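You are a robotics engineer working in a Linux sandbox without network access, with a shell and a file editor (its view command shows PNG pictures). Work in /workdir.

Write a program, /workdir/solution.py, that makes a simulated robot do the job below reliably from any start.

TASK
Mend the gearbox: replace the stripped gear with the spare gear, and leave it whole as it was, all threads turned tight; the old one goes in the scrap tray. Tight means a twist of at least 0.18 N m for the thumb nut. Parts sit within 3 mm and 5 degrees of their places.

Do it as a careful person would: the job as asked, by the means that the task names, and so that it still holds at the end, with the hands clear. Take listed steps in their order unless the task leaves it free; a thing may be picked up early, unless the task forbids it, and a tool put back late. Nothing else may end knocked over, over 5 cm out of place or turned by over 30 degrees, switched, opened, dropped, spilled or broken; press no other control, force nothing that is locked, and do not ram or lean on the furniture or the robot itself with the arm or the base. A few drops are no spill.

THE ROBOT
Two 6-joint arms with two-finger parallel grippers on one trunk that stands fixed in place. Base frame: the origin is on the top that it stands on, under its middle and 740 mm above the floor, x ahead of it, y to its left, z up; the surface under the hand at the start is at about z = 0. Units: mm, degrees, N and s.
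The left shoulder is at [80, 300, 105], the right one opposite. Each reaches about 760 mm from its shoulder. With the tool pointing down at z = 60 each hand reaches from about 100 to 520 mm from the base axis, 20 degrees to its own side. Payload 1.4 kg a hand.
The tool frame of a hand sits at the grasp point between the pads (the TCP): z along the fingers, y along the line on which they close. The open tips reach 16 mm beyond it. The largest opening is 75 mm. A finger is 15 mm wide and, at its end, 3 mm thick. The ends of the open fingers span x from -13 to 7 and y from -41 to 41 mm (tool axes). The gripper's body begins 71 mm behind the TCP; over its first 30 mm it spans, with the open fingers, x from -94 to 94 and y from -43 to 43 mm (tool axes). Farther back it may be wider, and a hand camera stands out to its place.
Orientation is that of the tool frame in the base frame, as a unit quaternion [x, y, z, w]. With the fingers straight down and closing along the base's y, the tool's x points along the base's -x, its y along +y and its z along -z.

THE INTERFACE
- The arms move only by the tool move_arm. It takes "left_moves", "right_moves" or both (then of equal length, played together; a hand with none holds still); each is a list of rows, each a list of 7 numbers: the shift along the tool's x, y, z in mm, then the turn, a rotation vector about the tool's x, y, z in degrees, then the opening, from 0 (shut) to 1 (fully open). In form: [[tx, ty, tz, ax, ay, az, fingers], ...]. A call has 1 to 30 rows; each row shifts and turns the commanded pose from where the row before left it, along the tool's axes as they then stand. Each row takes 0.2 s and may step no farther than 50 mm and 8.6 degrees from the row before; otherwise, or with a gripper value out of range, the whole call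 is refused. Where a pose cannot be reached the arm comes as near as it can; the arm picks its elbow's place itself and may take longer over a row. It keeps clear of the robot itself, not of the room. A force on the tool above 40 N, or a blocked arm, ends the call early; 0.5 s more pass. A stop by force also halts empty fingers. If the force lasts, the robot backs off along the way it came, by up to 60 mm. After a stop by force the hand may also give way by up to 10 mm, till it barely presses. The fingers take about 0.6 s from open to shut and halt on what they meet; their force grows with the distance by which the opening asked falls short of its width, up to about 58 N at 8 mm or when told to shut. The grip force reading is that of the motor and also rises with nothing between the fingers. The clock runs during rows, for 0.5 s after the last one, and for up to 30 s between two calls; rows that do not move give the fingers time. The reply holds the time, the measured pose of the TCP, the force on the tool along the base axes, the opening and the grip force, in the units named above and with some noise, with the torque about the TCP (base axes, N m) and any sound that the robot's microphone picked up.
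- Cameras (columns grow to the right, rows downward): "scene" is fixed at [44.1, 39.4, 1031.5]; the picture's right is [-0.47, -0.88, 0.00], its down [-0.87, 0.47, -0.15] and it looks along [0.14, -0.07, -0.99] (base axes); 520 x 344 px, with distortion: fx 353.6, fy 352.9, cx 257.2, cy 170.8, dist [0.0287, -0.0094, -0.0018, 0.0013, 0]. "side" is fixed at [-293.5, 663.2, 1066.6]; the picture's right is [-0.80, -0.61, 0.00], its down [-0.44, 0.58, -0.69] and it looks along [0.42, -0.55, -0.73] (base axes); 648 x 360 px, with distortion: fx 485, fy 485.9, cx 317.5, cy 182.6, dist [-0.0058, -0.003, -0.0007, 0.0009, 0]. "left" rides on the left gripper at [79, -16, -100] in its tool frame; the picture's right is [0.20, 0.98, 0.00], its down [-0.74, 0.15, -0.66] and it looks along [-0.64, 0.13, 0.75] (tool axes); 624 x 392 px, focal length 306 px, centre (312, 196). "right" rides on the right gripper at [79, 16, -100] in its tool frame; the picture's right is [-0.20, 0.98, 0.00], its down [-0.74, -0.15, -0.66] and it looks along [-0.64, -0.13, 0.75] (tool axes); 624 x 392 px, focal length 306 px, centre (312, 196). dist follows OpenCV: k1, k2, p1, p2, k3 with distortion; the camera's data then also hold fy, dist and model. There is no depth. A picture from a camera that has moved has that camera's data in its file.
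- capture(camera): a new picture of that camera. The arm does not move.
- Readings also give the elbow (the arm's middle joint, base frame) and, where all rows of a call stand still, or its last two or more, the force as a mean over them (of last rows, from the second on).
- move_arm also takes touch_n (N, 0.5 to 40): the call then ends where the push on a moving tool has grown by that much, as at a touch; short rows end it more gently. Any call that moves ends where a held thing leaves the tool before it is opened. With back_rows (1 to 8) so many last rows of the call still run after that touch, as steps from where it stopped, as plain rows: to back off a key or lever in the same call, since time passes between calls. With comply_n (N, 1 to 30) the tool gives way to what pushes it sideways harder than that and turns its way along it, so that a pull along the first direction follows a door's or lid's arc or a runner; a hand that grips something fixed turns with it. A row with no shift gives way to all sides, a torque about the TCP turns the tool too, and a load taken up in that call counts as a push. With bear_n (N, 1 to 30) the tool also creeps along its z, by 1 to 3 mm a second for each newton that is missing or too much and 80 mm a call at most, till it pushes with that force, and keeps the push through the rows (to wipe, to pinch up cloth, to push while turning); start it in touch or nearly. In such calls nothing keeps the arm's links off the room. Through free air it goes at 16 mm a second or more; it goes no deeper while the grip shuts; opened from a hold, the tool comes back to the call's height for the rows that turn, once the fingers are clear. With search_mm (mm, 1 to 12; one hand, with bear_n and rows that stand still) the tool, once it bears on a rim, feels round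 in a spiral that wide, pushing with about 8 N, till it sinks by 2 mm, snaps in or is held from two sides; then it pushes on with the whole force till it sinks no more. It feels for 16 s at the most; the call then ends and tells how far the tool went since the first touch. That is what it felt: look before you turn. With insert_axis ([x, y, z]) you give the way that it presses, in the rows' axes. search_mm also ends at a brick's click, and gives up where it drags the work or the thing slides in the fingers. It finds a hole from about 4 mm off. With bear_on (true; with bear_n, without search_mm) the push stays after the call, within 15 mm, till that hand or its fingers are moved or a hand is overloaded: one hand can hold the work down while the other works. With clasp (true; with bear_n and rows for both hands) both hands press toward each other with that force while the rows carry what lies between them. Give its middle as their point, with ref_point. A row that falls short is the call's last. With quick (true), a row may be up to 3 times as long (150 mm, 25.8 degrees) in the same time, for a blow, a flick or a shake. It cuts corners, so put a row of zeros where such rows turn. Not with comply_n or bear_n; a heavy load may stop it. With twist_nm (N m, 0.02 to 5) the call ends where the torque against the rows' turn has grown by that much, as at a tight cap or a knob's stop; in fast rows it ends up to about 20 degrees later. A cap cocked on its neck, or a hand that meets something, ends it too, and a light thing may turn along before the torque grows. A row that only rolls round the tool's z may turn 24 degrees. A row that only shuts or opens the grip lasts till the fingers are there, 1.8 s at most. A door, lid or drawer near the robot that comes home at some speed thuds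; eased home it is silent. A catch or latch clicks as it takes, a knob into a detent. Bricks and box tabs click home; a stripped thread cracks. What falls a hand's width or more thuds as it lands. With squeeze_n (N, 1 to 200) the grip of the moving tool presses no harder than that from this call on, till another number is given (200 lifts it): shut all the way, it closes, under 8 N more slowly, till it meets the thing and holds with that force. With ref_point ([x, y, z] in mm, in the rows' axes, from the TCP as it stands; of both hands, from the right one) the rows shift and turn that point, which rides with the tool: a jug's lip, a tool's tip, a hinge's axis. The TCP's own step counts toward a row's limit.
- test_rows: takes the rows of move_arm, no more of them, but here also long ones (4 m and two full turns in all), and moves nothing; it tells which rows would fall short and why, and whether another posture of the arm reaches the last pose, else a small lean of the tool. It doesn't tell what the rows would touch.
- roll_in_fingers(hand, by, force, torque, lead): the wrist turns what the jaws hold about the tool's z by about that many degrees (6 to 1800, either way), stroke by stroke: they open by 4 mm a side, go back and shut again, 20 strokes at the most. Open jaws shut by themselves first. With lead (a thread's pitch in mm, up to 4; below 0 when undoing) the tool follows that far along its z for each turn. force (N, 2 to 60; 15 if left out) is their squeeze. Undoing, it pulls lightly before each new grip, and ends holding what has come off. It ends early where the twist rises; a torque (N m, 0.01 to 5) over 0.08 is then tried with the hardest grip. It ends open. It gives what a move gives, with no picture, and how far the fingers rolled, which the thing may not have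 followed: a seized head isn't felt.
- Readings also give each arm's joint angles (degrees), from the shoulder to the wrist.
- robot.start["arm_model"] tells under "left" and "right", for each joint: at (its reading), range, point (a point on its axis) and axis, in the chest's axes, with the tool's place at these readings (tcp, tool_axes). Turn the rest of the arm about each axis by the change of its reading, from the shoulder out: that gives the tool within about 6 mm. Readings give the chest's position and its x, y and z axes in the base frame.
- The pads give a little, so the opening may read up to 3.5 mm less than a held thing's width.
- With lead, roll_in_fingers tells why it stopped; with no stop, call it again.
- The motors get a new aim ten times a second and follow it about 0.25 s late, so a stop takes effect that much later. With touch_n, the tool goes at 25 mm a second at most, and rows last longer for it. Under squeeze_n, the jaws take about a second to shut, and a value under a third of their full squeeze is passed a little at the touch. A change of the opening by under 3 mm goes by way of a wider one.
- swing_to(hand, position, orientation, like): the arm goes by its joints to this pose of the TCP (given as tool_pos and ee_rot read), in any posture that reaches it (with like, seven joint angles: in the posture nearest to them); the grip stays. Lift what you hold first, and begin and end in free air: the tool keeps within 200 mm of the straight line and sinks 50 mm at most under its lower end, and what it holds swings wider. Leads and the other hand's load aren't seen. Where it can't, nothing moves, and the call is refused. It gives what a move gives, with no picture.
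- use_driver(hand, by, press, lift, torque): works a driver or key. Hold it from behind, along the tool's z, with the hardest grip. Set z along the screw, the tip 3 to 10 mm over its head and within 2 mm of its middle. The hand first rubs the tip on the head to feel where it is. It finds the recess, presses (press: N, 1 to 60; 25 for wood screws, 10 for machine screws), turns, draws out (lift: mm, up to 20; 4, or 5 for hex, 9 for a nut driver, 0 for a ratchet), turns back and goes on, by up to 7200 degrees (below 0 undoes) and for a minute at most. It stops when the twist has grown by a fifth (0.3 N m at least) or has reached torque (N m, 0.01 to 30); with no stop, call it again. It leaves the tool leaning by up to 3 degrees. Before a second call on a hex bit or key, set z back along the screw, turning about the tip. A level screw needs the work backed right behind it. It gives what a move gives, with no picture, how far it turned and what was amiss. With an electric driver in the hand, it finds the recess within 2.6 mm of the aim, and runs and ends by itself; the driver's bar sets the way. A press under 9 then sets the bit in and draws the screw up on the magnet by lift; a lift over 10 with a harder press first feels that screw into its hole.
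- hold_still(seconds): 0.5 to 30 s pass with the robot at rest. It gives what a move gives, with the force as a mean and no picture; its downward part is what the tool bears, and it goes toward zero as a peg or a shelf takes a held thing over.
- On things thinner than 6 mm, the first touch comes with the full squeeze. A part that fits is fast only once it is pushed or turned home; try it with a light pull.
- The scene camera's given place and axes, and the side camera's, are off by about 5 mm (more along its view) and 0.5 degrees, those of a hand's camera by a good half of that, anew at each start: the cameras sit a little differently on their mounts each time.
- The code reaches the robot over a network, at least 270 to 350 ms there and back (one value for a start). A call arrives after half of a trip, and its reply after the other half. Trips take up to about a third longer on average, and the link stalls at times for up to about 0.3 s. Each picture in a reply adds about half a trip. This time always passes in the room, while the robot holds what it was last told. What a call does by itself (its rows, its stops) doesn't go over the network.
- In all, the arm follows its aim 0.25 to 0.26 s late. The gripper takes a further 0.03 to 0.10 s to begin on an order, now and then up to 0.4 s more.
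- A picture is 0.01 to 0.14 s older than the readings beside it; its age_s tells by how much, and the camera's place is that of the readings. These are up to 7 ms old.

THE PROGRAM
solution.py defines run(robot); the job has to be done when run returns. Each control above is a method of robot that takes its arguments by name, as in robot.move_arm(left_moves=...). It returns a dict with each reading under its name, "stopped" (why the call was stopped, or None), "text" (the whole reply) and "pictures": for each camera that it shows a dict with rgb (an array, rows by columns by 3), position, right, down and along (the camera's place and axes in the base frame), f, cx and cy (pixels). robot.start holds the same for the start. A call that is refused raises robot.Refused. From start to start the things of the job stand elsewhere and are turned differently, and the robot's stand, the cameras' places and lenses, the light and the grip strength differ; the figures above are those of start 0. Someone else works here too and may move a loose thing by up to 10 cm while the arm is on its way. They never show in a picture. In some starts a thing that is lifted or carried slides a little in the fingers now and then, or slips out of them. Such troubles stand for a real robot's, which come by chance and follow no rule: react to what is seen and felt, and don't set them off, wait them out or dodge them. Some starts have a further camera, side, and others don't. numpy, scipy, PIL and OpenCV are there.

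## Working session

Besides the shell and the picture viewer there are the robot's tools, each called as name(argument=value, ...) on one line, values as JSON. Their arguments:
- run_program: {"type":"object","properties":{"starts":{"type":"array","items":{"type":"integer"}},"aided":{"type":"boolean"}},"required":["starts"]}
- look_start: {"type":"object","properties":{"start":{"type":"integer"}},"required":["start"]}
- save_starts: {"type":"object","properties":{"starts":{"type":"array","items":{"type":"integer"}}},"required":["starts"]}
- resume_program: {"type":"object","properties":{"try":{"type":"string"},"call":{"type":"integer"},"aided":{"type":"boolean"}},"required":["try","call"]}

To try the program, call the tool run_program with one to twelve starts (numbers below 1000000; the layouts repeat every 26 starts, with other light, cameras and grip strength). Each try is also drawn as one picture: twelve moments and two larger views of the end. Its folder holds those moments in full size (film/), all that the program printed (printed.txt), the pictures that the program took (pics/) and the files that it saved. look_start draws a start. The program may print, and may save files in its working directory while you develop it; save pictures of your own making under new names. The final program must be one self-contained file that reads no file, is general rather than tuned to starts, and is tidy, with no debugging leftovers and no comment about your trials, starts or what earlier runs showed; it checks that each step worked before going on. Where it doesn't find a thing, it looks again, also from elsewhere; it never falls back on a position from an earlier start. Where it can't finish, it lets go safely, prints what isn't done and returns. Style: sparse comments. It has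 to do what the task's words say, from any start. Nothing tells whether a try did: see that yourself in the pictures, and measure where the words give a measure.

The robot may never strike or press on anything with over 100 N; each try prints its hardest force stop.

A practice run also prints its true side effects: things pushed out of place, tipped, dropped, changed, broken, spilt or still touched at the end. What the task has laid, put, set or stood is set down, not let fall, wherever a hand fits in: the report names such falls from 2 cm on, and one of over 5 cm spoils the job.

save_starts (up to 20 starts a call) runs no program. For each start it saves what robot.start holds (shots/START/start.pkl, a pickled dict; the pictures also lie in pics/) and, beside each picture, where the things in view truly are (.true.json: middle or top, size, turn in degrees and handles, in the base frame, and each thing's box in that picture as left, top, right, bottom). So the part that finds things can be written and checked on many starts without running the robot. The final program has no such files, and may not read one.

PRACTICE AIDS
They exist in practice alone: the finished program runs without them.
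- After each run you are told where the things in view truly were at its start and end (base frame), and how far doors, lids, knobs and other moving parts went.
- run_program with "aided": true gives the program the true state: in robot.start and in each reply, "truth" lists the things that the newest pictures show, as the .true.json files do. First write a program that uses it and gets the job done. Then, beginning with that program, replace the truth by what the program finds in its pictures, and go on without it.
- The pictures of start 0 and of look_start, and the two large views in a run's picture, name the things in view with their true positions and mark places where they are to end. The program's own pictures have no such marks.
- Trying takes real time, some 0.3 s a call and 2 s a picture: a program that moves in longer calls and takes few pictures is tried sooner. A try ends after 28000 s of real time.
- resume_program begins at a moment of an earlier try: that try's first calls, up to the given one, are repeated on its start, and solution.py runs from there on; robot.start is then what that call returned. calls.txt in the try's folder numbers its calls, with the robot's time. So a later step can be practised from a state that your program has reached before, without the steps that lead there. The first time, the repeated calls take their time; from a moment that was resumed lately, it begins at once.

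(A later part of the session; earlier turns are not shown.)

```bash
cd /workdir; cat src/a_geo.py src/b_vis.py
```

```text
"""Replace the stripped gear of the gearbox. Units are mm, degrees and N; poses are 4x4 matrices."""
from contextlib import suppress
from itertools import combinations, cycle

import cv2
import numpy as np
from scipy.ndimage import maximum_filter1d
from scipy.spatial.transform import Rotation

inv, norm = np.linalg.inv, np.linalg.norm


class Trouble(Exception):
    """A step cannot be finished."""


class OutOfReach(Trouble):
    pass


# ---------------------------------------------------------------- geometry

def rot(vector):
    return cv2.Rodrigues(np.radians(np.array(vector, float)))[0]


def rotvec(R):
    return Rotation.from_matrix(R).as_rotvec(degrees=True)


def pose(position=(0, 0, 0), R=None):
    T = np.eye(4)
    T[:3, 3] = position
    if R is not None:
        T[:3, :3] = R
    return T


def delta(x):
    return pose(x[:3], rot(x[3:]))


def spin(angle):
    return pose(R=rot([0, 0, angle]))


def raised(T, height):
    return pose([0, 0, height]) @ T


def apply(T, X):
    return np.asarray(X, float) @ T[:3, :3].T + T[:3, 3]


def gap(A, B):
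    """Shift and turn, in base axes, that take pose A to pose B."""
    return np.r_[B[:3, 3] - A[:3, 3], rotvec(B[:3, :3] @ A[:3, :3].T)]


def nudged(T, x):
    return pose(T[:3, 3] + x[:3], rot(x[3:]) @ T[:3, :3])


def bearing(v):
    return np.degrees(np.arctan2(v[1], v[0]))


def wrap(angle, period=360):
    return (angle + period / 2) % period - period / 2


def slant(T):
    return np.degrees(np.arccos(np.clip(T[2, 2], -1, 1)))


def circle(count, start=0):
    angle = np.radians(start + np.arange(count) * 360 / count)
    return np.c_[np.cos(angle), np.sin(angle)]


DOWN = pose(R=np.diag([-1., 1, -1]))


def refine(residual, x, sigma, weight=1, scale=None, rounds=4):
    """Gauss-Newton with a zero-mean prior; with a scale, large residuals count less."""
    for _ in range(rounds):
        r = residual(x)
        J = np.stack([(residual(x + .01 * e) - r) / .01 for e in np.eye(len(x))], 1)
        w = weight * np.ones(len(r))
        if scale:
            w /= (1 + (r / scale) ** 2) ** 2 * 4 * scale ** 2
        H = J.T @ (J * w[:, None]) + np.diag(1 / sigma ** 2)
        x = x - np.linalg.solve(H, J.T @ (w * r) + x / sigma ** 2)
    return x, H


JOINTS = [0, 1, 3, 4, 5, 6]


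class Kinematics:
    def __init__(self, start, side):
        model, chest = start['arm_model'][side], np.array(start['chest position'])
        self.zero, self.limits = np.array(model['at'])[JOINTS], np.array(model['range'])[JOINTS]
        self.points = np.array(model['point'])[JOINTS] + chest
        self.axes = np.array(model['axis'])[JOINTS]
        self.axes /= norm(self.axes, axis=1)[:, None]
        self.tool = pose(model['tcp'] + chest, Rotation.from_matrix(np.array(model['tool_axes']).T).as_matrix())

    def chain(self, q):
        T, axes, points = np.eye(4), [], []
        for axis, point, angle in zip(self.axes, self.points, q - self.zero):
            axes.append(T[:3, :3] @ axis)
            points.append(apply(T, point))
            R = rot(axis * angle)
            T = T @ pose(point - R @ point, R)
        return T @ self.tool, np.array(axes), np.array(points)

    def forward(self, q):
        return self.chain(q)[0]

    def inverse(self, goal, q):
        """Joint angles near q for the pose, or None."""
        for _ in range(30):
            T, axes, points = self.chain(q)
            error = gap(T, goal)
            if np.abs(error).max() < 1e-3:
                return q
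            J = np.vstack([np.radians(np.cross(axes, T[:3, 3] - points).T), axes.T])
            step = np.linalg.solve(J.T @ J + 1e-4 * np.eye(6), J.T @ error)
            q = q + step * min(1, 20 / np.abs(step).max())
        return None

    def margin(self, q):
        return -99 if q is None else np.minimum(q - self.limits[:, 0], self.limits[:, 1] - q).min()


# ---------------------------------------------------------------- models of the things

TABLE, BLUE, DARK, BRASS, STEEL, WHITE, HOLE, OTHER = range(8)
BLUENESS = np.array([-.15, 1, .25, -1, .15, 0, np.nan, np.nan])


class Solid:
    """An upright cylinder of radius a or, with b, a slab of half sides a and b with round corners."""

    def __init__(self, stuff, z0, z1, x, a, b=None, corner=None, hole=0, edges=True):
        self.round = b is None
        b, corner = (a, a) if self.round else (b, corner)
        self.stuff, self.z0, self.z1, self.hole, self.edges = stuff, z0, z1, hole, edges
        self.centre, self.radius = np.array([x, 0.]), corner
        flat = np.array([a - corner, b - corner])
        sides = circle(24)
        self.normals = np.vstack([np.c_[sides, np.zeros(24)], [[0, 0, 1], [0, 0, -1]]])
        self.offsets = np.r_[sides @ self.centre + np.abs(sides) @ flat + corner, z1, -z0]
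        count = 4 * max(4, int(corner))
        outward = [circle(count, 180 / count)[:count if corner > 1 else 0]]
        rim = [np.sign(outward[0]) * flat + corner * outward[0]]
        for axis, half, length in ((np.array([0, 1]), b, flat[0]), (np.array([1, 0]), a, flat[1])):
            along = np.linspace(-length, length, int(length / 1.5) + 2)[1:-1, None] * axis[::-1]
            for sign in (1, -1):
                rim.append(along + sign * half * axis)
                outward.append(np.tile(sign * axis, (len(along), 1)))
        self.rim, self.outward = np.vstack(rim) + self.centre, np.vstack(outward)
        self.corners = np.array([[*point, z] for z in (z0, z1) for point in self.rim[::2]])

    def lines(self, eye):
        """Points on the edges as seen from the eye, and the edges' directions there."""
        def level(points, outward, z):
            return np.c_[points, np.full(len(points), z), -outward[:, 1], outward[:, 0], np.zeros(len(points))]
        rows = [level(self.rim, self.outward, z) for z in (self.z1, self.z0)]
        if self.round:
            towards = eye[:2] - self.centre
            spread = np.degrees(np.arccos(min(1, self.radius / norm(towards))))
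            for angle in (bearing(towards) + spread, bearing(towards) - spread):
                x, y = self.centre + self.radius * circle(1, angle)[0]
                rows.append([[x, y, z, 0, 0, 1] for z in np.linspace(self.z0, self.z1, 8)[1:-1]])
        if self.hole:
            rows.append(level(self.centre + self.hole * circle(12), circle(12), self.z1))
        return np.vstack(rows)

    def hit(self, eye, rays):
        rate = rays @ self.normals.T
        t = (self.offsets - self.normals @ eye) / np.where(np.abs(rate) < 1e-9, 1e-9, rate)
        enter, leave = np.where(rate < 0, t, -np.inf).max(1), np.where(rate >= 0, t, np.inf).min(1)
        enter = np.where((enter < leave) & (enter > 0), enter, np.inf)
        stuff = np.full(len(rays), self.stuff)
        if self.hole:
            X = eye + rays * np.minimum(enter, 1e4)[:, None]
            stuff[(norm(X[:, :2] - self.centre, axis=1) < self.hole) & (X[:, 2] > self.z1 - .01)] = HOLE
        return enter, stuff


# Gearbox frame: origin on the table under the plate's middle, x from the pinion to the output gear.
STUDS, GEAR_SHAFT, OUTPUT_SHAFT = (-72, 72), -10.75, 27.05
DECK, PLATE_SEAT, NUT_SEAT, STUD_TOP, SHAFT_TOP, TRAY_RIM = 52, 81.7, 85.5, 94, 87.5, 28


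def nut_model(x=0, z=0):
    return [Solid(BRASS, z + 5.5, z + 13.6, x, 12.55, hole=3.4), Solid(OTHER, z, z + 5.5, x, 7, edges=False)]


def plate_model(x=0, z=0):
    """The origin is under the bush of the gear that is to be replaced."""
    bushes = [Solid(BRASS, z + 3.8, z + 13, x + u, 8.75, hole=3.2) for u in (0, OUTPUT_SHAFT - GEAR_SHAFT)]
    return [Solid(BLUE, z, z + 3.8, x - GEAR_SHAFT, 83.8, 13.85, 7)] + bushes


def gear_model(x=0, z=0):
    return [Solid(OTHER, z + 9, z + 17, x, 24, edges=False), Solid(OTHER, z, z + 28, x, 8.5, edges=False)]


TEETH, ROOT, WHEEL_TOP = 30, 20.63, 17
GEAR_BORE = [Solid(WHITE, WHEEL_TOP, 28, 0, 8.5, hole=3.2), Solid(WHITE, 9, WHEEL_TOP, 0, 26, edges=False)]


def tray_model():
    return [Solid(BRASS, 0, TRAY_RIM, 0, 60, 50, 10)]


def frame_model():
    solids = [Solid(DARK, 0, 4.5, 0, 96, 40.2, .5), Solid(BLUE, 48.3, DECK, 0, 86.1, 32, 7)]
    bulk = [(DECK, 60, OUTPUT_SHAFT, 28.5), (DECK, 80, OUTPUT_SHAFT, 8), (DECK, 69, -44, 12)]
    bulk += [(DECK, SHAFT_TOP, x, 3) for x in (GEAR_SHAFT, OUTPUT_SHAFT)]
    for x in STUDS:
        bulk += [(DECK, PLATE_SEAT, x, 6), (PLATE_SEAT, STUD_TOP, x, 3)]
        solids.append(Solid(DARK, 5, 47, x, 7, 18, .5, edges=False))
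    return solids + [Solid(OTHER, *shape, edges=False) for shape in bulk]


# In the tool frame, y counted from the pad: the fingers' hulls, and their outlines as the hand camera sees them.
FINGER_HULLS = [
    np.array([[8, 0, 13.5], [8, 2.3, 13.5], [3, -1.2, 14.5], [-6, -1.5, 11], [-6, 2, 11], [8, 6.8, -13], [8, 0, -13],
              [-25, 0, -13], [-25, 7, -13]]),
    np.array([[8, 6.8, -13], [8, 0, -13], [-25, 0, -13], [-25, 7, -13], [8, 23.5, -52], [8, 25, -60], [8, 3, -60],
              [-70, 1, -62], [-70, 20, -62]])]
FINGER_OUTLINES = np.array([
    [[-40.1, .72, -28.93], [-8.81, -1.06, 7.97], [3.35, -.92, 13.78], [7.67, .09, 13.02], [7.79, 1.74, 12.76],
     [7.65, 6.52, -13.54], [7.86, 18.37, -42.18]],
    [[-40.1, .83, -28.92], [-4.46, -1.14, 10.92], [3.39, -.42, 13.61], [7.47, .11, 12.86], [7.94, 1.86, 12.83],
     [7.83, 6.6, -13.41], [7.98, 18.47, -42.15]]])


def hand_points(width):
    """Points on the fingers, the gripper's body and the wrist, in the tool frame."""
    hulls = [(hull + [0, width / 2, 0]) * [1, k, 1] for hull in FINGER_HULLS for k in (1, -1)]
    fingers = [a + share * (b - a) for hull in hulls for a, b in combinations(hull, 2) for share in (0, .25, .5, .75, 1)]
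    body = np.mgrid[-94:94:16j, -43:43:8j, -71:-101:2j].reshape(3, -1).T
    wrist = np.mgrid[-40:40:5j, -40:40:5j, -130:-220:4j].reshape(3, -1).T
    return np.vstack([np.unique(np.round(fingers), axis=0), body, wrist])


# ---------------------------------------------------------------- pictures

def sample(image, pixels):
    count = pixels.size // 2
    grid = np.resize(pixels.astype(np.float32), (count // 512 + 1, 512, 2))
    values = cv2.remap(image, grid, None, cv2.INTER_LINEAR, borderMode=cv2.BORDER_REPLICATE)
    return values.reshape(grid.size // 2, -1)[:count].reshape(pixels.shape[:-1] + image.shape[2:])


def given_pose(picture):
    axes = np.c_[picture['right'], picture['down'], picture['along']]
    return pose(picture['position'], Rotation.from_matrix(axes).as_matrix())


GRID_STEP = 2
GRID = np.moveaxis(np.mgrid[-100:700:GRID_STEP, -700:700:GRID_STEP], 0, -1)
LEVELS = np.arange(0, 121, 3)

# Tests on log(blue / red), log(green / red) and log(brightness), each less the table's.
COLOURS = dict(
    any=lambda b, g, light: True,
    bare=lambda b, g, light: (np.abs(b) < .045) & (np.abs(g) < .028) & (light > -.7),
    white=lambda b, g, light: (b > .055) & (b < .22) & (np.abs(g - .03) < .06) & (light > -.6),
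    blue_and_brass=lambda b, g, light: (b > .35) | (b < -.25) & (g > .7 * b),
    red=lambda b, g, light: (g < -.4) & (g < .7 * b),
    brass=lambda b, g, light: (b < -.25) & (g > .36 * b),
    brown=lambda b, g, light: (b < -.25) & (g < .3 * b) & (g > .7 * b))


def cells(points):
    index = np.round((np.asarray(points)[..., :2] - GRID[0, 0]) / GRID_STEP).astype(int)
    return tuple(np.moveaxis(np.clip(index, 0, np.array(GRID.shape[:2]) - 1), -1, 0))


def disc(diameter):
    return cv2.getStructuringElement(cv2.MORPH_ELLIPSE, (int(diameter / GRID_STEP) | 1,) * 2)


def contours(plan):
    return cv2.findContours(plan, cv2.RETR_EXTERNAL, cv2.CHAIN_APPROX_SIMPLE)[0]


class Match:
    """A fitted model: its parameters, their information matrix, and the share of its edge points found."""

    def __init__(self, x, information=None, share=0., count=0):
        self.x, self.information, self.share, self.count, self.enough = x, information, share, count, .6

    def __bool__(self):
        return bool(self.share > self.enough and self.count >= 15)


class View:
    """A picture and its camera's pose. A scene is a list of solids with their poses in the camera's frame."""

    def __init__(self, picture, place=None, table=None):
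        self.place = given_pose(picture) if place is None else place
        self.focal = np.array([picture['f'], picture.get('fy', picture['f'])])
        self.middle = np.array([picture['cx'], picture['cy']]) - .5
        self.lens = picture.get('dist')
        self.rgb = picture['rgb'].astype(np.float32)
        r, g, b = cv2.split(cv2.GaussianBlur(self.rgb, (0, 0), .7))
        self.cues = np.dstack([np.clip((b - r) / (r + g + b + 20) / .3, -1, 1), np.log(r + g + b + 30)])
        r, g, b = np.log([r + 8, g + 8, b + 8])
        self.tint, self.table = np.dstack([b - r, g - r, (r + g + b) / 3]), table
        self.mask = np.ones(r.shape, np.uint8)
        self.mask[3:-3, 3:-3] = 0

    def pixels(self, T, X):
        Y = apply(T, X)
        p = Y[..., :2] / np.maximum(Y[..., 2:], 1)
        if self.lens is not None:
            k1, k2, p1, p2, k3 = self.lens
            r2 = np.minimum((p ** 2).sum(-1, keepdims=True), 1.5)
            p = p * (1 + r2 * (k1 + r2 * (k2 + r2 * k3)) + 2 * (p @ [[p2], [p1]])) + r2 * [p2, p1]
        return p * self.focal + self.middle

    def hidden(self, pixels):
        column, row = np.moveaxis(np.clip(np.round(pixels), 0, np.array(self.mask.shape[::-1]) - 1).astype(int), -1, 0)
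        return self.mask[row, column] > 0

    def hide_hand(self, mount, width):
        half, sign = width / 2, np.sign(mount[1, 3])
        hulls = [(hull + [0, half, 0]) * [1, k, 1] for hull in FINGER_HULLS for k in (1, -1)]
        for ys, zs in (((-half - 25, 38 - half), (-59, -80)), ((-45, half + 22), (-67, -85))):
            hulls.append([[x, sign * y, z] for x in (7, -60) for y in ys for z in zs])
        hand = np.zeros_like(self.mask)
        for hull in hulls:
            cv2.fillConvexPoly(hand, cv2.convexHull(np.round(self.pixels(inv(mount), hull)).astype(np.int32)), 1)
        hand[int(.93 * len(hand)):] = 1
        self.mask |= cv2.dilate(hand, np.ones((3, 3), np.uint8))

    def tints(self, points, z):
        """The tints of these points at this height, and whether they are in sight."""
        X = np.concatenate([points, np.full(points.shape[:-1] + (1,), z)], -1)
        p = self.pixels(inv(self.place), X)
        return sample(self.tint, p), ~self.hidden(p) & ((X - self.place[:3, 3]) @ self.place[:3, 2] > 20)

    def table_tint(self):
        """The commonest tint in front of the robot."""
        tints, seen = self.tints(np.mgrid[100:340:12, -330:330:12].reshape(2, -1).T, 0)
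        tints = tints[seen]
        votes = (np.abs(tints[:, None] - tints) < [.03, .02, .5]).all(2)
        return np.median(tints[votes[votes.sum(1).argmax()]], 0)

    def plan(self, colour, z):
        """Where on the GRID this colour is seen, were everything at this height."""
        tints, seen = self.tints(GRID, z)
        return (COLOURS[colour](*np.moveaxis(tints - self.table, -1, 0)) & seen).astype(np.uint8)

    def patches(self, colour, z, length, width, tolerance=.25):
        """Poses of the patches of about this size that show this colour and have bare table round them."""
        own, bare, found = self.plan(colour, z), self.plan('bare', z), []
        other = self.plan('any', z) - bare
        for plan, crack, neck in ((own, width / 4, 6), (own, 0, 6), (own, 0, .7 * width), (other, 0, 6), (other, 0, .7 * width)):
            joined = cv2.morphologyEx(plan, cv2.MORPH_CLOSE, disc(crack))
            cv2.drawContours(joined, contours(joined), -1, 1, cv2.FILLED)
            for contour in contours(cv2.morphologyEx(joined, cv2.MORPH_OPEN, disc(neck))):
                points = GRID[contour[:, 0, 1], contour[:, 0, 0]].astype(np.float32)
                centre, (a, b), angle = cv2.minAreaRect(points)
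                a, b, angle = (a, b, angle) if a > b else (b, a, angle + 90)
                misfit = np.abs(np.log(np.array([a + GRID_STEP, b + GRID_STEP]) / [length, width])).max()
                new = all(norm(T[:2, 3] - centre) > width / 2 for T in found)
                if new and misfit < tolerance and cv2.contourArea(points) > .55 * a * b:
                    T, ring = pose([*centre, 0]) @ spin(angle), np.c_[circle(40) * [a, b], np.zeros(40)]
                    around = cells(apply(T, ring * (.6 + 12 / np.array([a, b, 1]))))
                    within = cells(apply(T, np.vstack([ring * share for share in (.15, .3, .42)])))
                    if bare[around].mean() > .3 and own[within].mean() > .15:
                        found.append(T)
        return found

    def cast(self, scene, pixels):
        """Depth and stuff at these pixels."""
        rays = np.c_[(pixels - self.middle) / self.focal, np.ones(len(pixels))]
        depth, stuff = np.full(len(rays), np.inf), np.full(len(rays), TABLE)
        for solids, T in scene:
            eye, turned = inv(T)[:3, 3], rays @ T[:3, :3]
            for solid in solids:
                distance, found = solid.hit(eye, turned)
                nearer = distance < depth
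                depth[nearer], stuff[nearer] = distance[nearer], found[nearer]
        return depth, stuff

    def across(self, T, lines):
        """Pixels of edge points, and the directions across the edges."""
        p = self.pixels(T, lines[:, :3])
        along = self.pixels(T, lines[:, :3] + .1 * lines[:, 3:]) - p
        return p, along[:, ::-1] * [1, -1] / (norm(along, axis=1)[:, None] + 1e-12)

    def outline(self, solids, T, others):
        """The model's edge points that are in sight, and the step in blueness or brightness due at each."""
        lines = np.vstack([solid.lines(inv(T)[:3, 3]) for solid in solids if solid.edges])
        (p, n), z = self.across(T, lines), apply(T, lines[:, :3])[:, 2]
        keep = (z > 20) & ~(self.hidden(p) | self.hidden(p + 2 * n) | self.hidden(p - 2 * n))
        lines, p, n, z = lines[keep], p[keep], n[keep], z[keep]
        depth, stuff = self.cast([(solids, T), *others], np.vstack([p + k * n for k in (0, -.6, .6, -2.5, 2.5)]))
        _, before, after, well_before, well_after = stuff.reshape(5, -1)
        change = np.nan_to_num(BLUENESS[after] - BLUENESS[before])
        step = np.c_[np.sign(change) * (np.abs(change) >= .7), np.zeros(len(p))]
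        for dark, light in ((DARK, TABLE), (HOLE, BRASS), (HOLE, WHITE), (DARK, WHITE)):
            step[:, 1] += 1. * ((before == dark) & (after == light)) - ((after == dark) & (before == light))
        keep = (depth[:len(p)] > z - 1.5) & (before == well_before) & (after == well_after) & step.any(1)
        return lines[keep], step[keep]

    def edges(self, p, n, step, reach):
        """The picture's edges nearest to these pixels, and how clear they are."""
        t = np.arange(-reach, reach + .01, .5)
        P, half = p[:, None] + t[:, None] * n[:, None], 1.25 * n[:, None]
        rise = ((sample(self.cues, P + half) - sample(self.cues, P - half)) * step[:, None]).sum(2) * ~self.hidden(P)
        best = (rise * (1 - .35 * (t / reach) ** 2)).argmax(1)
        clear = np.clip((rise[np.arange(len(p)), best] - .08) / .2, 0, 1)
        p, t = p + t[best][:, None] * n, np.arange(-3, 3.01, .25)
        colours = sample(self.rgb, p[:, None] + t[:, None] * n[:, None])
        profile = (colours * (colours[:, -7:].mean(1) - colours[:, :7].mean(1))[:, None]).sum(2)
        slope = (profile[:, 4:] - profile[:, :-4])[:, 3:-3]
        weight = np.clip(slope - .5 * slope.max(1)[:, None], 0, None)
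        return p + (weight @ t[5:-5] / (weight.sum(1) + 1e-6))[:, None] * n, clear

    def roots(self, T, others, reach):
        """Like edges, for a gear's root circle: where the pattern of the teeth begins."""
        outward = circle(TEETH)
        lines = np.c_[ROOT * outward, np.full(TEETH, WHEEL_TOP), outward[:, ::-1] * [-1, 1], np.zeros(TEETH)]
        radii = ROOT + np.arange(-reach / 2 - 1.5, reach / 2 + 1.51, .125)
        around = circle(8 * TEETH)[(8 * np.arange(TEETH)[:, None] + np.arange(-7, 8)) % (8 * TEETH)]
        X = radii[:, None, None] * around[:, None]
        P = self.pixels(T, np.concatenate([X, np.full(X.shape[:-1] + (1,), WHEEL_TOP)], -1))
        colours = sample(self.rgb, P)
        wave = np.exp(1j * np.pi / 4 * np.arange(-7, 8)) * (8 - np.abs(np.arange(-7, 8))) / 32
        strength = norm(np.einsum('krac,a->krc', colours, wave), axis=2) / (norm(colours.mean((1, 2)), axis=1) + 20)[:, None]
        rise = strength[:, 12:] - strength[:, :-12] - .5 * strength[:, :-12]
        best = rise.argmax(1)[:, None] + np.arange(13)
        slope = np.clip(np.diff(np.take_along_axis(strength, best, 1)), 0, None) ** 2 + 1e-12
        radius = (slope * (radii[best[:, 1:]] - .0625)).sum(1) / slope.sum(1)
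        found = self.pixels(T, np.c_[radius[:, None] * outward, lines[:, 2]])
        depth = self.cast([([Solid(OTHER, WHEEL_TOP, 28, 0, 8.5)], T), *others], self.pixels(T, lines[:, :3]))[0]
        keep = (depth > apply(T, lines[:, :3])[:, 2]) & ~self.hidden(P[:, len(radii) // 2 - 8::8, 2:-2][:, :4]).any((1, 2))
        return lines[keep], found[keep], np.clip((rise.max(1) - .01) / .03, 0, 1)[keep]

    def trace(self, lines, step, T, reach):
        return (lines, *self.edges(*self.across(T, lines), step, reach))

    def snap(self, trace, place, x, sigma, stages):
        """Change the pose place(x) till the model's edge points lie where trace(pose, reach) finds them."""
        for reach, scale in stages:
            lines, found, clear = trace(place(x), reach)
            if len(lines) < 10:
                return Match(x)
            n = self.across(place(x), lines)[1]

            def residual(y):
                return ((self.pixels(place(y), lines[:, :3]) - found) * n).sum(1)
            x, information = refine(residual, x, sigma, clear, scale)
        good = (np.abs(residual(x)) < 1) & (clear > .3)
        return Match(x, information, good.mean(), good.sum())

    def fit_gear(self, place, sigma, reach, others=(), tries=(np.zeros(6),)):
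        def trace(T, span):
            bore = self.trace(*self.outline(GEAR_BORE, T, others), T, min(span, 4))
            return [np.concatenate(both) for both in zip(bore, self.roots(T, others, span))]
        stages = ((reach, reach / 2), (7, 3), (5, 2), (3, 1.2), (2, .8), (2, .7))
        return max((self.snap(trace, place, x, np.array(sigma, float), stages) for x in tries), key=lambda m: m.count)

    def fit(self, solids, place, sigma, reach, others=(), tries=(np.zeros(6),)):
        """Fit the model at place(x); it may lie up to reach pixels from where one of the tries puts it."""
        sigma = np.array(sigma, float)
        lines, step = self.outline(solids, place(tries[0]), others)
        if len(lines) < 10:
            return Match(tries[0])
        lines, step = lines[::len(lines) // 200 + 1], step[::len(lines) // 200 + 1]
        cues, span = cv2.GaussianBlur(self.cues, (0, 0), 1.5), 2 * np.arange(-(reach // 2), reach // 2 + 1)
        shifts, results = np.stack(np.meshgrid(span, span), -1).reshape(-1, 1, 2), []
        for x in tries:
            p, n = self.across(place(x), lines)
            rise = ((sample(cues, p + shifts + 2.5 * n) - sample(cues, p + shifts - 2.5 * n)) * step).sum(2)
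            score = (np.clip(rise, -.3, .6) * ~self.hidden(p + shifts)).mean(1)
            results.append((score.max(), x, p + shifts[score.argmax()]))
        _, x, found = max(results, key=lambda result: result[0])
        x, _ = refine(lambda y: (self.pixels(place(y), lines[:, :3]) - found).ravel(), x, sigma, .01)
        stages = ((7, 4), (5, 2.5), (3, 1.5), (2, .8), (2, .7))
        return self.snap(lambda T, span: self.trace(*self.outline(solids, T, others), T, span), place, x, sigma, stages)

    def fit_mount(self, mount, width):
        """The hand camera's true place on the gripper, from the fingers' outlines."""
        lines, sign = [], np.sign(mount[1, 3])
        for corners, k in zip(FINGER_OUTLINES, (sign, -sign)):
            corners = (corners + [0, width / 2, 0]) * [1, k, 1]
            for a, b, count in zip(corners, corners[1:], (24, 3, 0, 2, 12, 14)):
                lines += [[*(a + (b - a) * (.08 + .84 * (i + .5) / count)), *(k * (b - a) / norm(b - a))]
                          for i in range(count)]
        lines = np.array(lines)
        shifts = np.mgrid[-6:6.1:.75, -6:6.1:.75, -14:14.1:1.5].reshape(3, -1).T
        p, n = self.pixels(pose(), apply(inv(mount), lines[:, :3]) - shifts[:, None]), self.across(inv(mount), lines)[1]
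        light = cv2.GaussianBlur(self.cues[..., 1], (0, 0), 1.5)
        score = np.clip(sample(light, p + 2 * n) - sample(light, p - 2 * n), -.2, .4).mean(1)
        step = np.tile([0, 1.], (len(lines), 1))
        return self.snap(lambda T, span: self.trace(lines, step, T, span), lambda x: inv(mount @ delta(x)),
                         np.r_[shifts[score.argmax()], 0, 0, 0], np.array([3, 3, 6, .15, .15, .15]),
                         ((5, 2), (3, 1), (2, .5)))
```

```bash
cd /workdir; cat src/c_hand.py
```

```text
# ---------------------------------------------------------------- one arm

TRAVEL_HEIGHT, REST_RADIUS, SWING_RADIUS = 145, 130, 370


class Hand:
    """An arm that is steered in true coordinates; the error of its readings is learnt from pictures."""

    def __init__(self, robot, side):
        self.robot, self.side, self.reply = robot, side, robot.start
        self.kin = Kinematics(robot.start, side)
        self.base = self.kin.points[0, :2]
        self.command, self.opening, self.lag = self.read, 1., np.zeros(6)
        sign = 1 if side == 'right' else -1
        self.mount = given_pose(dict(position=[79, 16 * sign, -100], right=[-.2030 * sign, .9792, 0],
                                     down=[-.7386, -.1531 * sign, -.6565], along=[-.6428, -.1333 * sign, .7543]))
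        self.errors, self.sightings, self.local = np.zeros(15), [], np.zeros(6)
        self.outward, self.table, self.held, self.hold = -sign, None, None, None

    def reading(self, name):
        return self.reply[f'{self.side}_{name}']

    @property
    def width(self):
        return self.reading('width')

    @property
    def read(self):
        return pose(self.reading('tool_pos'), Rotation.from_quat(self.reading('ee_rot')).as_matrix())

    def joints(self, T):
        rough = np.array(self.reading('joint angles'))[JOINTS]
        q = self.kin.inverse(T, rough)
        return rough if q is None else q

    def model(self, q, errors):
        """The true tool pose, given offsets of the joints, of the arm's base and of the tool."""
        return pose(errors[6:9]) @ self.kin.forward(q + errors[:6]) @ delta(errors[9:])

    def leftover(self, T):
        """What the model missed at the last sighting; it holds only nearby."""
        if not self.sightings:
            return np.zeros(6)
        return self.local * np.exp(-(norm(T[:3, 3] - self.sightings[-1][1][:3, 3]) / 80) ** 2)

    @property
    def tool(self):
        T = self.model(self.joints(self.read), self.errors)
        return nudged(T, self.leftover(T))

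    def learn(self, T, information):
        """Take in that the tool is truly at T."""
        q, spread = self.joints(self.read), inv(information) + np.diag([.5, .5, .5, .15, .15, .15]) ** 2
        rest = [s for s in self.sightings if np.abs(s[0] - q).max() > 3]
        self.sightings = rest[-24:] + [(q, T, np.linalg.cholesky(inv(spread)).T)]

        def residual(errors):
            misses = [(weight, inv(self.model(joints, errors)) @ true) for joints, true, weight in self.sightings]
            return np.concatenate([weight @ gap(pose(), miss) for weight, miss in misses])
        self.errors, _ = refine(residual, self.errors, np.array([3] * 6 + [10] * 3 + [1, 1, 2, .3, .3, .3]), rounds=2)
        self.local = gap(self.model(q, self.errors), T)

    def azimuth(self, position):
        return bearing(position[:2] - self.base)

    def heading(self, T):
        """Yaw of the tool against the arm's plane; at 0 the camera is on the side of the arm's base."""
        return wrap(bearing(T[:2, 1]) - 90 - self.azimuth(T[:3, 3]))

    def solve(self, T):
        """The joint readings at which the tool is truly at T, or None."""
        T = pose(-self.errors[6:9]) @ nudged(T, -self.leftover(T)) @ inv(delta(self.errors[9:]))
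        senses = self.kin.axes[:, 2]
        seed = np.array([senses[0] * self.azimuth(T[:3, 3]), 20, 90, 70, 90, senses[5] * self.heading(T)])
        q = self.kin.inverse(T, seed)
        return None if q is None else q - self.errors[:6]

    def upright(self, position, heading):
        return pose(position) @ spin(self.azimuth(position) + heading) @ DOWN

    def around(self, radius, azimuth, heading=0, height=TRAVEL_HEIGHT):
        return self.upright(np.r_[self.base + radius * circle(1, azimuth)[0], height], heading)

    def stance(self, T):
        """T, leaning outward as far as the wrist's range requires, and the joint readings for it."""
        axis = circle(1, self.azimuth(T[:3, 3]) - 90)[0]
        for lean in (*range(8), *range(8, 64, 2)):
            leaned = nudged(T, np.r_[0, 0, 0, axis * lean, 0])
            q = self.solve(leaned)
            if self.kin.margin(q) > 1:
                return leaned, q
        raise OutOfReach(f'the {self.side} arm does not reach {np.round(T[:3, 3])}')

    def reaches(self, T):
        """Whether the arm gets down to T from above, with some room to spare, without meeting the robot itself."""
        around = [pose([*shift, -3]) @ T for shift in 4 * circle(4)]
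        try:
            way = [self.command] + [self.kin.forward(self.stance(E)[1] + self.lag) for E in (raised(T, 100), *around)]
        except OutOfReach:
            return False
        rows = [[*np.round(gap(pose(), inv(A) @ B), 1).tolist(), 1] for A, B in zip(way, way[1:])]
        return 'fall short' not in self.robot.test_rows(**{f'{self.side}_moves': rows})['text']

    def play(self, aims, opening=None, **options):
        """One row for each set of joint angles. Returns why the arm stopped early, or None."""
        self.opening = self.opening if opening is None else opening
        for first in range(0, len(aims), 30):
            rows, command = [], self.command
            for q in aims[first:first + 30]:
                row = np.round(gap(pose(), inv(command) @ self.kin.forward(q)), 1)
                command = command @ delta(row)
                rows.append([*row.tolist(), float(self.opening)])
            try:
                self.reply = self.robot.move_arm(**{f'{self.side}_moves': rows}, **options)
            except self.robot.Refused as refusal:
                raise Trouble(f'a move was refused: {refusal}')
            short = 'out of reach' in self.reply['text']
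            self.command = self.read if short or self.reply['stopped'] else command
            if self.held and self.width < self.held.width - 6:
                part, self.held = self.held, None
                part.pose = pose([*self.tool[:2, 3], 0])
                raise Trouble(f'the {part.name} slipped out of the fingers')
            if short and norm(gap(self.read, command)[:3]) > 8:
                raise OutOfReach(f'the {self.side} arm does not get to {np.round(command[:3, 3])}')
            if self.reply['stopped']:
                return self.reply['stopped']
        return None

    def through(self, waypoints, opening=None, step=30, turn=7, **options):
        """Go through these joint angles in rows of at most step mm and turn degrees."""
        aims = [self.joints(self.command)]
        for q in waypoints:
            start = aims[-1]
            way = gap(self.kin.forward(start), self.kin.forward(q))
            count = int(max(norm(way[:3]) / step, norm(way[3:]) / turn, np.abs(q - start).max() / turn)) + 1
            aims += [start + (q - start) * (i + 1) / count for i in range(count)]
        return self.play(aims[1:], opening, **options)

    def move(self, *poses, **options):
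        return self.through([self.stance(T)[1] + self.lag for T in poses], **options)

    def grip(self, width, **options):
        self.play([self.joints(self.command)], min(1, width / 75), **options)

    def correct(self, T, gain=1., **options):
        """Shift the command by what the tool still lacks to T."""
        change = self.stance(T)[1] - self.joints(self.read)
        return self.through([self.joints(self.command) + gain * change], **options)

    def strain(self):
        """How far the command lies below the tool; the arm presses with about 1.3 N for each mm."""
        return self.read[2, 3] - self.command[2, 3]

    def miss(self, T, points=((0, 0, 15), (10, 0, -15))):
        """How far these points of the tool are from their places at T; height counts half."""
        return norm((apply(self.tool, points) - apply(T, points)) * [1, 1, .5], axis=1).max()

    def settle(self, T, tolerance, tries=7, **where):
        """Work the tool against the joints' friction to T, in free air."""
        for attempt in range(tries):
            if self.miss(T, **where) < tolerance * (1 + attempt / 10):
                break
            if self.correct(T, .8 if attempt else 1, step=10):
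                break
        lag = self.joints(self.command) - self.joints(self.read)
        self.lag += .25 * (np.clip(lag, self.lag - 1, self.lag + 1) - self.lag)
        return self.miss(T, **where)

    def route(self, A, B):
        """Upright poses at travel height that lead round the arm's base from A to B; wide swings keep close to the base."""
        stops = [np.array([norm(T[:2, 3] - self.base), self.azimuth(T[:3, 3]), self.heading(T)]) for T in (A, B)]
        if abs(stops[1][1] - stops[0][1]) > 15:
            stops[1:1] = [np.r_[min(stop[0], SWING_RADIUS), stop[1:]] for stop in stops]
        places = [stops[0]]
        for a, b in zip(stops, stops[1:]):
            count = int(np.ceil(max(np.abs(b - a) / [24, 24 * 57 / max(a[0], b[0]), 13])))
            places += list(np.linspace(a, b, count + 1)[1:])
        return [self.around(*place) for place in places]

    def follow(self, way, **options):
        stopped = self.move(*way, **options)
        if stopped:
            raise Trouble(f'the {self.side} arm was stopped on its way: {stopped}')

    def travel(self, T, **options):
        self.follow([*self.route(self.tool, T), T], **options)

    def draw_in(self):
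        self.travel(self.around(REST_RADIUS, self.azimuth(self.tool[:3, 3])))

    def rest(self, beside=None):
        """Fold the arm and swing it aside; to a point near its base it turns its flank."""
        swing = 70
        if beside is not None and norm(beside - self.base) < 300:
            swing = np.clip(self.outward * self.azimuth(beside) + 90, 0, swing)
        goal = self.around(REST_RADIUS, swing * self.outward)
        if self.miss(goal) > 10:
            self.draw_in()
            self.travel(goal)

    def look(self, fingers=False):
        view = View(self.robot.capture(camera=self.side)['pictures'][self.side], self.tool @ self.mount, self.table)
        if not fingers:
            view.hide_hand(self.mount, self.width)
        return view

    def check_camera(self):
        """Learn how the camera sits on the gripper, and the table's tint in it."""
        for azimuth in (0, 25, -25):
            self.travel(self.around(REST_RADIUS, azimuth * self.outward), opening=1)
            view = self.look(fingers=True)
            match = view.fit_mount(self.mount, self.width)
            if match.share > .8:
                self.mount, self.table = self.mount @ delta(match.x), view.table_tint()
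                return
        raise Trouble(f'the {self.side} camera does not show the fingers')
```

```bash
cd /workdir; sed -n 1,360p src/d_job.py
```

```text
# ---------------------------------------------------------------- the job

SQUEEZE = 45
STROKE, PITCH = 110, 1


class Thing:
    """From above it is a patch of some colour and size at a height. The fingers take it by a width at a height."""

    def __init__(self, name, model, patch, place=None, width=None, grip=None):
        self.name, self.model, self.patch, self.width, self.grip = name, model, patch, width, grip
        self.x, self.z = place or (0, 0)
        self.solids, self.pose, self.fitted = model(), None, False
        self.points = np.vstack([solid.corners for solid in self.solids])


class Job:
    def __init__(self, robot):
        self.robot = robot
        self.hands = [Hand(robot, side) for side in ('left', 'right')]
        self.cameras = [name for name in ('scene', 'side') if name in robot.start['pictures']]
        self.nuts = [Thing('thumb nut', nut_model, ('brass', 10, 28, 26), (x, NUT_SEAT), 25, 19.5) for x in STUDS]
        self.plate = Thing('bearing plate', plate_model, ('blue_and_brass', 3, 168, 31), (GEAR_SHAFT, PLATE_SEAT), 17.5, 20.5)
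        self.old = Thing('stripped gear', gear_model, ('brown', 15, 49, 46), (GEAR_SHAFT, DECK), 17, 33.5)
        self.spare = Thing('spare gear', gear_model, ('white', 15, 49, 46), (GEAR_SHAFT, DECK), 17, 33.5)
        self.tray = Thing('scrap tray', tray_model, ('red', 20, 122, 102))
        self.things = [*self.nuts, self.plate, self.old, self.spare, self.tray]
        for part in (*self.nuts, self.plate, self.old):
            part.fitted = True
        self.hand = self.box = None
        self.bare = np.zeros(GRID.shape[:2], np.uint8)

    # ------------------------------------------------------------ seeing

    def home(self, part):
        return self.box @ pose([part.x, 0, part.z])

    def gearbox(self):
        return frame_model() + [s for part in self.things if part.fitted for s in part.model(part.x, part.z)]

    def loose(self, but=None):
        if self.hand and self.hand.held and not self.hand.held.fitted:
            self.hand.held.pose = self.hand.tool @ self.hand.hold
        return [thing for thing in self.things if not thing.fitted and thing.pose is not None and thing is not but]

    def scene(self, view, but=None):
        things = [(t.solids, t.pose) for t in self.loose(but) if not (t is self.tray and but is self.old)]
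        return [(solids, inv(view.place) @ T) for solids, T in things + [(self.gearbox(), self.box)] * bool(but)]

    def overviews(self, pictures=None):
        """The fixed cameras' views; what they show of the bare table is kept."""
        views = []
        for name in self.cameras:
            view = View((pictures or self.robot.capture(camera=name)['pictures'])[name])
            view.table = view.table_tint()
            if name == 'scene':
                self.bare |= cv2.morphologyEx(view.plan('bare', 0), cv2.MORPH_OPEN, np.ones((3, 3), np.uint8))
            views.append(view)
        return views

    def over_gearbox(self, points, margin):
        return (np.abs((points[..., :2] - self.box[:2, 3]) @ self.box[:2, :2]) < np.array([86, 32]) + margin).all(-1)

    def relief(self, but=None):
        """For each cell of the GRID, how high things stand there; what has not been seen to be low counts as tall."""
        low = cv2.morphologyEx(self.bare, cv2.MORPH_CLOSE, np.ones((5, 5), np.uint8)) | self.over_gearbox(GRID, 45)
        relief = np.pad(np.float32(1 - low[1:-1, 1:-1]), 1, constant_values=1) * 250
        for solids, T in [(self.gearbox(), self.box), *((thing.solids, thing.pose) for thing in self.loose(but))]:
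            for X in (apply(T, solid.corners) for solid in solids):
                layer, hull = np.zeros_like(relief), cv2.convexHull(np.int32(cells(X)[::-1]).T)
                cv2.drawContours(layer, [hull], 0, X[:, 2].max(), 3 if solids is self.tray.solids else cv2.FILLED)
                relief = np.maximum(relief, layer)
        return relief

    def room(self, but=None):
        """For each of the LEVELS and each cell, how far it is sideways to the nearest thing."""
        relief = self.relief(but)
        return np.array([cv2.distanceTransform(np.uint8(relief <= max(z - 4, 0)), cv2.DIST_L2, 5) for z in LEVELS]) * GRID_STEP

    def spot_gearbox(self, view, close=False):
        tries = [np.array([x, 0., 0, 0, 0, turn]) for x in (0, -25, 25) for turn in (0, -7, 7)][:9 if close else 1]
        sigma, reach = ([25, 25, 5, 2, 2, 8], 44) if close else ([15, 15, .1, .01, .01, 5], 8)
        for patch in view.patches('blue_and_brass', 55, 186, 80, .6 if close else .25):
            fits = [(view.fit(self.gearbox(), lambda x: inv(view.place) @ T @ delta(x), sigma, reach, tries=tries), T)
                    for T in (patch, patch @ spin(180))]
            match, T = max(fits, key=lambda fit: fit[0].count)
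            if match.share > .45 and match.count > 100:
                T = T @ delta(match.x)
                return pose([*T[:2, 3], 0]) @ spin(bearing(T[:2, 0]))
        return None

    def candidates(self, thing, *views):
        """Where patches in the views suggest that the thing lies, the likeliest places first."""
        found, known = [], [(t.solids, t.pose) for t in self.loose(thing) if t.patch == thing.patch]
        for view in views:
            scene = [(solids, inv(view.place) @ T) for solids, T in [(self.gearbox(), self.box), *known]]
            for T in view.patches(*thing.patch):
                pixel = view.pixels(inv(view.place), raised(T, thing.patch[1])[None, :3, 3])
                new = np.isinf(view.cast(scene, pixel)[0][0]) and all(norm(gap(T, E)[:2]) > 25 for E in found)
                if new and norm(T[:2, 3] - self.hand.base) < (720 if thing is self.tray else 560):
                    found.append(T)
        found.sort(key=lambda T: norm(T[:2, 3] - (self.box if thing.pose is None else thing.pose)[:2, 3]))
        if thing is self.plate:
            return [T @ spin(turn) @ pose([thing.x, 0, 0]) for T in found for turn in (0, 180)]
        return found

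    def survey(self):
        views = self.overviews(self.robot.start['pictures'])
        for hand in self.hands:
            hand.rest()
        views = self.overviews() + views
        self.box = next((T for T in map(self.spot_gearbox, views) if T is not None), None)
        for hand in self.hands:
            if self.box is None:
                hand.check_camera()
                for azimuth in (0, 25, 50):
                    if self.box is None:
                        hand.travel(hand.around(220, -azimuth * hand.outward))
                        self.box = self.spot_gearbox(hand.look(), close=True)
                hand.rest()
        if self.box is None:
            raise Trouble('the gearbox was not found')
        self.hand = min(self.hands, key=lambda hand: norm(hand.base - self.box[:2, 3]))
        self.hand.check_camera()
        self.calibrate()
        views = sorted(views + self.overviews(), key=lambda view: view.place[2, 2])
        for thing in (self.tray, self.spare):
            thing.pose = next(iter(self.candidates(thing, *views)), None)
            if thing.pose is None or thing is self.spare:
                self.find(thing)
            self.bare |= norm(GRID - thing.pose[:2, 3], axis=2) < .75 * thing.patch[2] + 10

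    def fit_gearbox(self, view, box, wide):
        T, mount = self.hand.tool, self.hand.mount

        def place(x):
            return inv(T @ delta(x) @ mount) @ box
        if wide:
            tries = [np.array([0., 0, z, 0, 0, turn]) for z in (0, -8, 8) for turn in (0, -4, 4)]
            return view.fit(self.gearbox(), place, [10, 10, 10, 4, 4, 4], 44, self.scene(view), tries)
        return view.fit(self.gearbox(), place, [3, 3, 3, .6, .6, .6], 10, self.scene(view))

    def sight(self):
        """Take a picture and learn from the gearbox in it where the hand truly is."""
        hand = self.hand
        view = hand.look()
        if hand.sightings:
            match = self.fit_gearbox(view, self.box, False) or self.fit_gearbox(view, self.box, True)
        else:
            both = [(self.fit_gearbox(view, box, True), box) for box in (self.box, self.box @ spin(180))]
            match, self.box = max(both, key=lambda fit: fit[0].count)
        if match:
            hand.learn(hand.tool @ delta(match.x), match.information)
            view.place = hand.tool @ hand.mount
        return view, match

    def calibrate(self):
        hand, seen = self.hand, 0
        for x, heading in ((0, 0), (50, -80), (-50, 80), (0, 35), (0, -35), (30, 0)):
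            hand.travel(hand.upright(apply(self.box, [x, 0, TRAVEL_HEIGHT]), heading))
            seen += bool(self.sight()[1])
            if seen == 3:
                return
        raise Trouble('the gearbox was not recognised from close by')

    def match(self, thing, T, view, sigma, reach):
        fit = view.fit_gear if thing.model is gear_model else lambda *given: view.fit(thing.solids, *given)
        round_ = thing not in (self.plate, self.tray)
        sigma = [*sigma[:5], .01 if round_ else sigma[5]]
        match = fit(lambda x: inv(view.place) @ T @ delta(x), sigma, reach, self.scene(view, thing))
        if thing is self.tray:
            match.enough = .5
        return match

    def measure(self, thing, view, sigma, reach, places=None):
        """Correct the thing's pose by the view, starting from the best of these places."""
        fits = [(self.match(thing, T, view, sigma, reach), T) for T in ([thing.pose] if places is None else places)]
        match, T = max(fits, key=lambda fit: bool(fit[0]) * fit[0].count, default=(Match(None), None))
        if match:
            thing.pose = T @ delta(match.x)
        return match

    def recognise(self, thing, view, guess):
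        return self.measure(thing, view, [8, 8, 4, .3, .3, 4], 20, [guess, *self.candidates(thing, view)[:4]])

    def guesses(self, thing):
        """Where to look for a thing, the likeliest places first."""
        hand = self.hand
        if thing.pose is not None:
            yield thing.pose
        for stand_aside in (hand.rest, lambda: hand.travel(hand.upright(raised(self.box, TRAVEL_HEIGHT)[:3, 3], 0))):
            stand_aside()
            yield from self.candidates(thing, *self.overviews())[:4]
        room = self.room(thing)[0]
        for azimuth in range(-60, 121, 30):
            for radius in (170, 300):
                point = hand.around(radius, -azimuth * hand.outward)[:2, 3]
                if room[cells(point)] > 25 and norm(point) > 160:
                    yield pose([*point, 0])

    def find(self, thing):
        """Bring the hand over a loose thing and measure its pose."""
        hand = self.hand
        for guess, turn in zip(self.guesses(thing), cycle((0, 0, 40, -40))):
            point = guess[:2, 3]
            radius, azimuth = norm(point - hand.base), hand.azimuth(point)
            heading = self.roomiest(point, thing)[0] if radius < 380 and thing is not self.tray else 0
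            heading = np.clip(heading + turn, -100, 100) if radius < 380 else 0
            radius = np.clip(radius - 15, REST_RADIUS, 480)
            overhang = cv2.distanceTransform(1 - self.bare, cv2.DIST_L2, 5) * GRID_STEP
            while radius > 250 and overhang[cells(hand.around(radius, azimuth)[:3, 3])] > 45:
                radius -= 20
            with suppress(OutOfReach):
                hand.travel(hand.around(radius, azimuth, heading), opening=0 if hand.held else 1)
            if self.recognise(thing, hand.look(), guess):
                return
        raise Trouble(f'the {thing.name} was not found')

    def check_hold(self, view):
        """Measure how the part sits in the fingers."""
        hand, part = self.hand, self.hand.held
        part.pose = hand.tool @ hand.hold
        match = self.measure(part, view, [2, 2, 2, 1.5, 1.5, 3], 10) or self.measure(part, view, [5, 5, 5, 8, 8, 8], 26)
        if match:
            hand.hold = inv(hand.tool) @ part.pose
        return match

    def on_pin(self, part):
        """Look whether the part is on its pins; its pose is then measured."""
        hand, last = self.hand, part.pose
        part.fitted, part.pose = False, self.home(part)
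        for turn in (0, 30):
            hand.travel(hand.upright(apply(self.box, [.8 * part.x, 0, 135]), self.crosswise + turn), opening=1)
            view, seen = self.sight()
            places = [raised(self.home(part), height) for height in (0, 5)]
            if seen and self.measure(part, view, [.5, .5, 3, 1, 1, .5], 6, places):
                if norm(gap(self.home(part), part.pose)[:2]) < 2.5:
                    part.fitted = True
                    return True
        part.pose = last
        return False

    def seated(self, part):
        return part.pose[2, 3] < part.z + 1.5

    def leave_seated(self, part):
        self.let_go()
        self.hand.move(raised(self.hand.tool, 30), step=10)
        return self.on_pin(part) and self.seated(part)

    # ------------------------------------------------------------ taking and leaving

    def yaw(self, T):
        return bearing(T[:2, 0]) - self.hand.azimuth(T[:3, 3])

    @property
    def crosswise(self):
        """The heading at which the camera looks across the gearbox."""
        return wrap(self.yaw(self.box) + 90, 180)

    def misgrip(self):
        """How far the hand would be turned from crosswise, and tilted, were the held part in its place."""
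        T = self.over_place(STUD_TOP, self.crosswise)
        return wrap(self.hand.heading(T) - self.crosswise), slant(T @ DOWN)

    def crowding(self, room, T, points):
        """From 0, where these points of the tool have room to spare at T, to more than 1, where they meet something."""
        X = apply(T, points)
        levels = np.clip(np.searchsorted(LEVELS, X[:, 2], 'right') - 1, 0, None)
        near = np.clip(1 - room[(levels, *cells(X))] / 25, 0, 1) ** 2
        wrist = apply(T, [0, 0, -140])[:2]
        return near.max() + near.mean() + max(0, 1 - norm(wrist) / 130)

    def roomiest(self, point, but):
        """Headings, by how well the hand, low over this point, keeps clear of what stands about."""
        room, points = self.room(but), hand_points(40)
        return sorted(range(-105, 106, 15), key=lambda heading: abs(heading) / 2000
                      + self.crowding(room, self.hand.upright(np.r_[point, 20], heading), points))

    def free_spot(self):
        """The tool's pose for setting the held part down: with room round it, and on a short way to its place."""
        hand, part = self.hand, self.hand.held
        room, home = self.room(part), apply(self.home(part), part.points[::4])
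        points = np.vstack([hand_points(part.width + 15), apply(hand.hold, part.points)])

        def cost(T):
            shift = apply(T @ hand.hold, part.points[::4]) - home if part is self.plate else (T @ hand.hold - self.home(part))[:3, 3]
            over = self.over_gearbox(home + np.linspace(0, 1, 16)[:, None, None] * shift, 12).any(1).mean()
            return norm(shift[..., :2], axis=-1).max() * (1 + 3 * over) + 600 * self.crowding(room, T, points) + abs(hand.heading(T)) / 5

        spots = GRID[::8, ::8].reshape(-1, 2)
        spots = spots[(np.abs(norm(spots - hand.base, axis=1) - 275) < 95) & (room[0][cells(spots)] > 30)]
        spots = spots[np.argsort(norm(spots - self.home(part)[:2, 3], axis=1))[:250]]
        options = [self.grasp_pose(part, pose([*spot, 0]), heading) for spot in spots for heading in range(-90, 91, 18)]
        for T in sorted(options, key=cost)[:40:2]:
            if self.crowding(room, T, points) < .7 and hand.reaches(T):
                return T
        raise Trouble(f'there is no room on the table for the {part.name}')

    def grasp_pose(self, part, T, heading, lean=0):
        hand = self.hand
        if part is hand.held:
            yaw = bearing((hand.upright(T[:3, 3], heading) @ hand.hold)[:2, 0])
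            return pose(T[:3, 3]) @ spin(yaw) @ inv(hand.hold)
        return hand.upright(T[:3, 3] + [0, 0, part.grip - 9], heading) @ pose(R=rot([0, lean, 0])) @ pose([-1.5, 0, -9])

    def carry(self, T):
        """Take the held part to T: low over the table and by the shortest way across the gearbox, in case it slips."""
        hand = self.hand
        relief = np.maximum(cv2.dilate(self.relief(hand.held), disc(28)), TRAY_RIM)
        part = apply(hand.hold, hand.held.points)
        points = np.vstack([part, hand_points(hand.width)])

        def skim(E):
            X = apply(E, points)
            return raised(E, min((relief[cells(X)] + 10 - X[:, 2]).max(), TRAVEL_HEIGHT - E[2, 3]))

        def risk(way):
            falls = [E[2, 3] + 300 * self.over_gearbox(apply(E, part), 8).any() for E in way]
            unreachable = not all(REST_RADIUS < norm(E[:2, 3] - hand.base) and abs(hand.heading(E)) < 112 for E in way[1:-1])
            return sum(fall * norm(gap(A, B)) for fall, A, B in zip(falls, way, way[1:])) + 1e6 * unreachable

        ways = [hand.route(hand.tool, T)]
        for end, other, order in ((hand.tool, T, 1), (T, hand.tool, -1)):
            if self.over_gearbox(end[:3, 3], 12):
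                for direction in circle(8, bearing(self.box[:2, 0])):
                    leg = [pose([*(distance * direction), 0]) @ end for distance in range(0, 130, 20)]
                    leg = leg[:1 + sum(skim(E)[2, 3] > skim(leg[-1])[2, 3] + 5 for E in leg)]
                    ways.append((leg[:-1] + hand.route(leg[-1], other))[::order])
        way = [skim(hand.stance(E)[0]) for E in min(([skim(E) for E in way] for way in ways), key=risk)]
        heights = maximum_filter1d([E[2, 3] for E in way], 3)
        hand.follow([*(raised(E, height - E[2, 3]) for E, height in zip(way, heights)), T], step=25)

    def height(self):
        return (self.hand.tool @ self.hand.hold)[2, 3]

    def close_on(self, part):
        hand = self.hand
        hand.grip(0, squeeze_n=SQUEEZE)
        if abs(hand.width - part.width + 1) > 3.5:
            hand.grip(part.width + 15)
            raise Trouble(f'no grip on the {part.name}')
        hand.held, hand.hold = part, inv(hand.tool) @ part.pose

    def let_go(self):
        hand = self.hand
        part, hand.held = hand.held, None
        part.pose = hand.tool @ hand.hold
        hand.grip(part.width + 15)

    def lower(self, T, limit):
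        """Go down from T till the held part stands on something, but no more than limit."""
        hand, top = self.hand, T[2, 3]
        while hand.tool[2, 3] > top - limit:
            before = hand.tool[2, 3]
            hand.move(raised(T, before - top - 7), step=2.5)
            if hand.tool[2, 3] > before - 1.5:
                hand.move(raised(T, hand.tool[2, 3] - top - 2))
```

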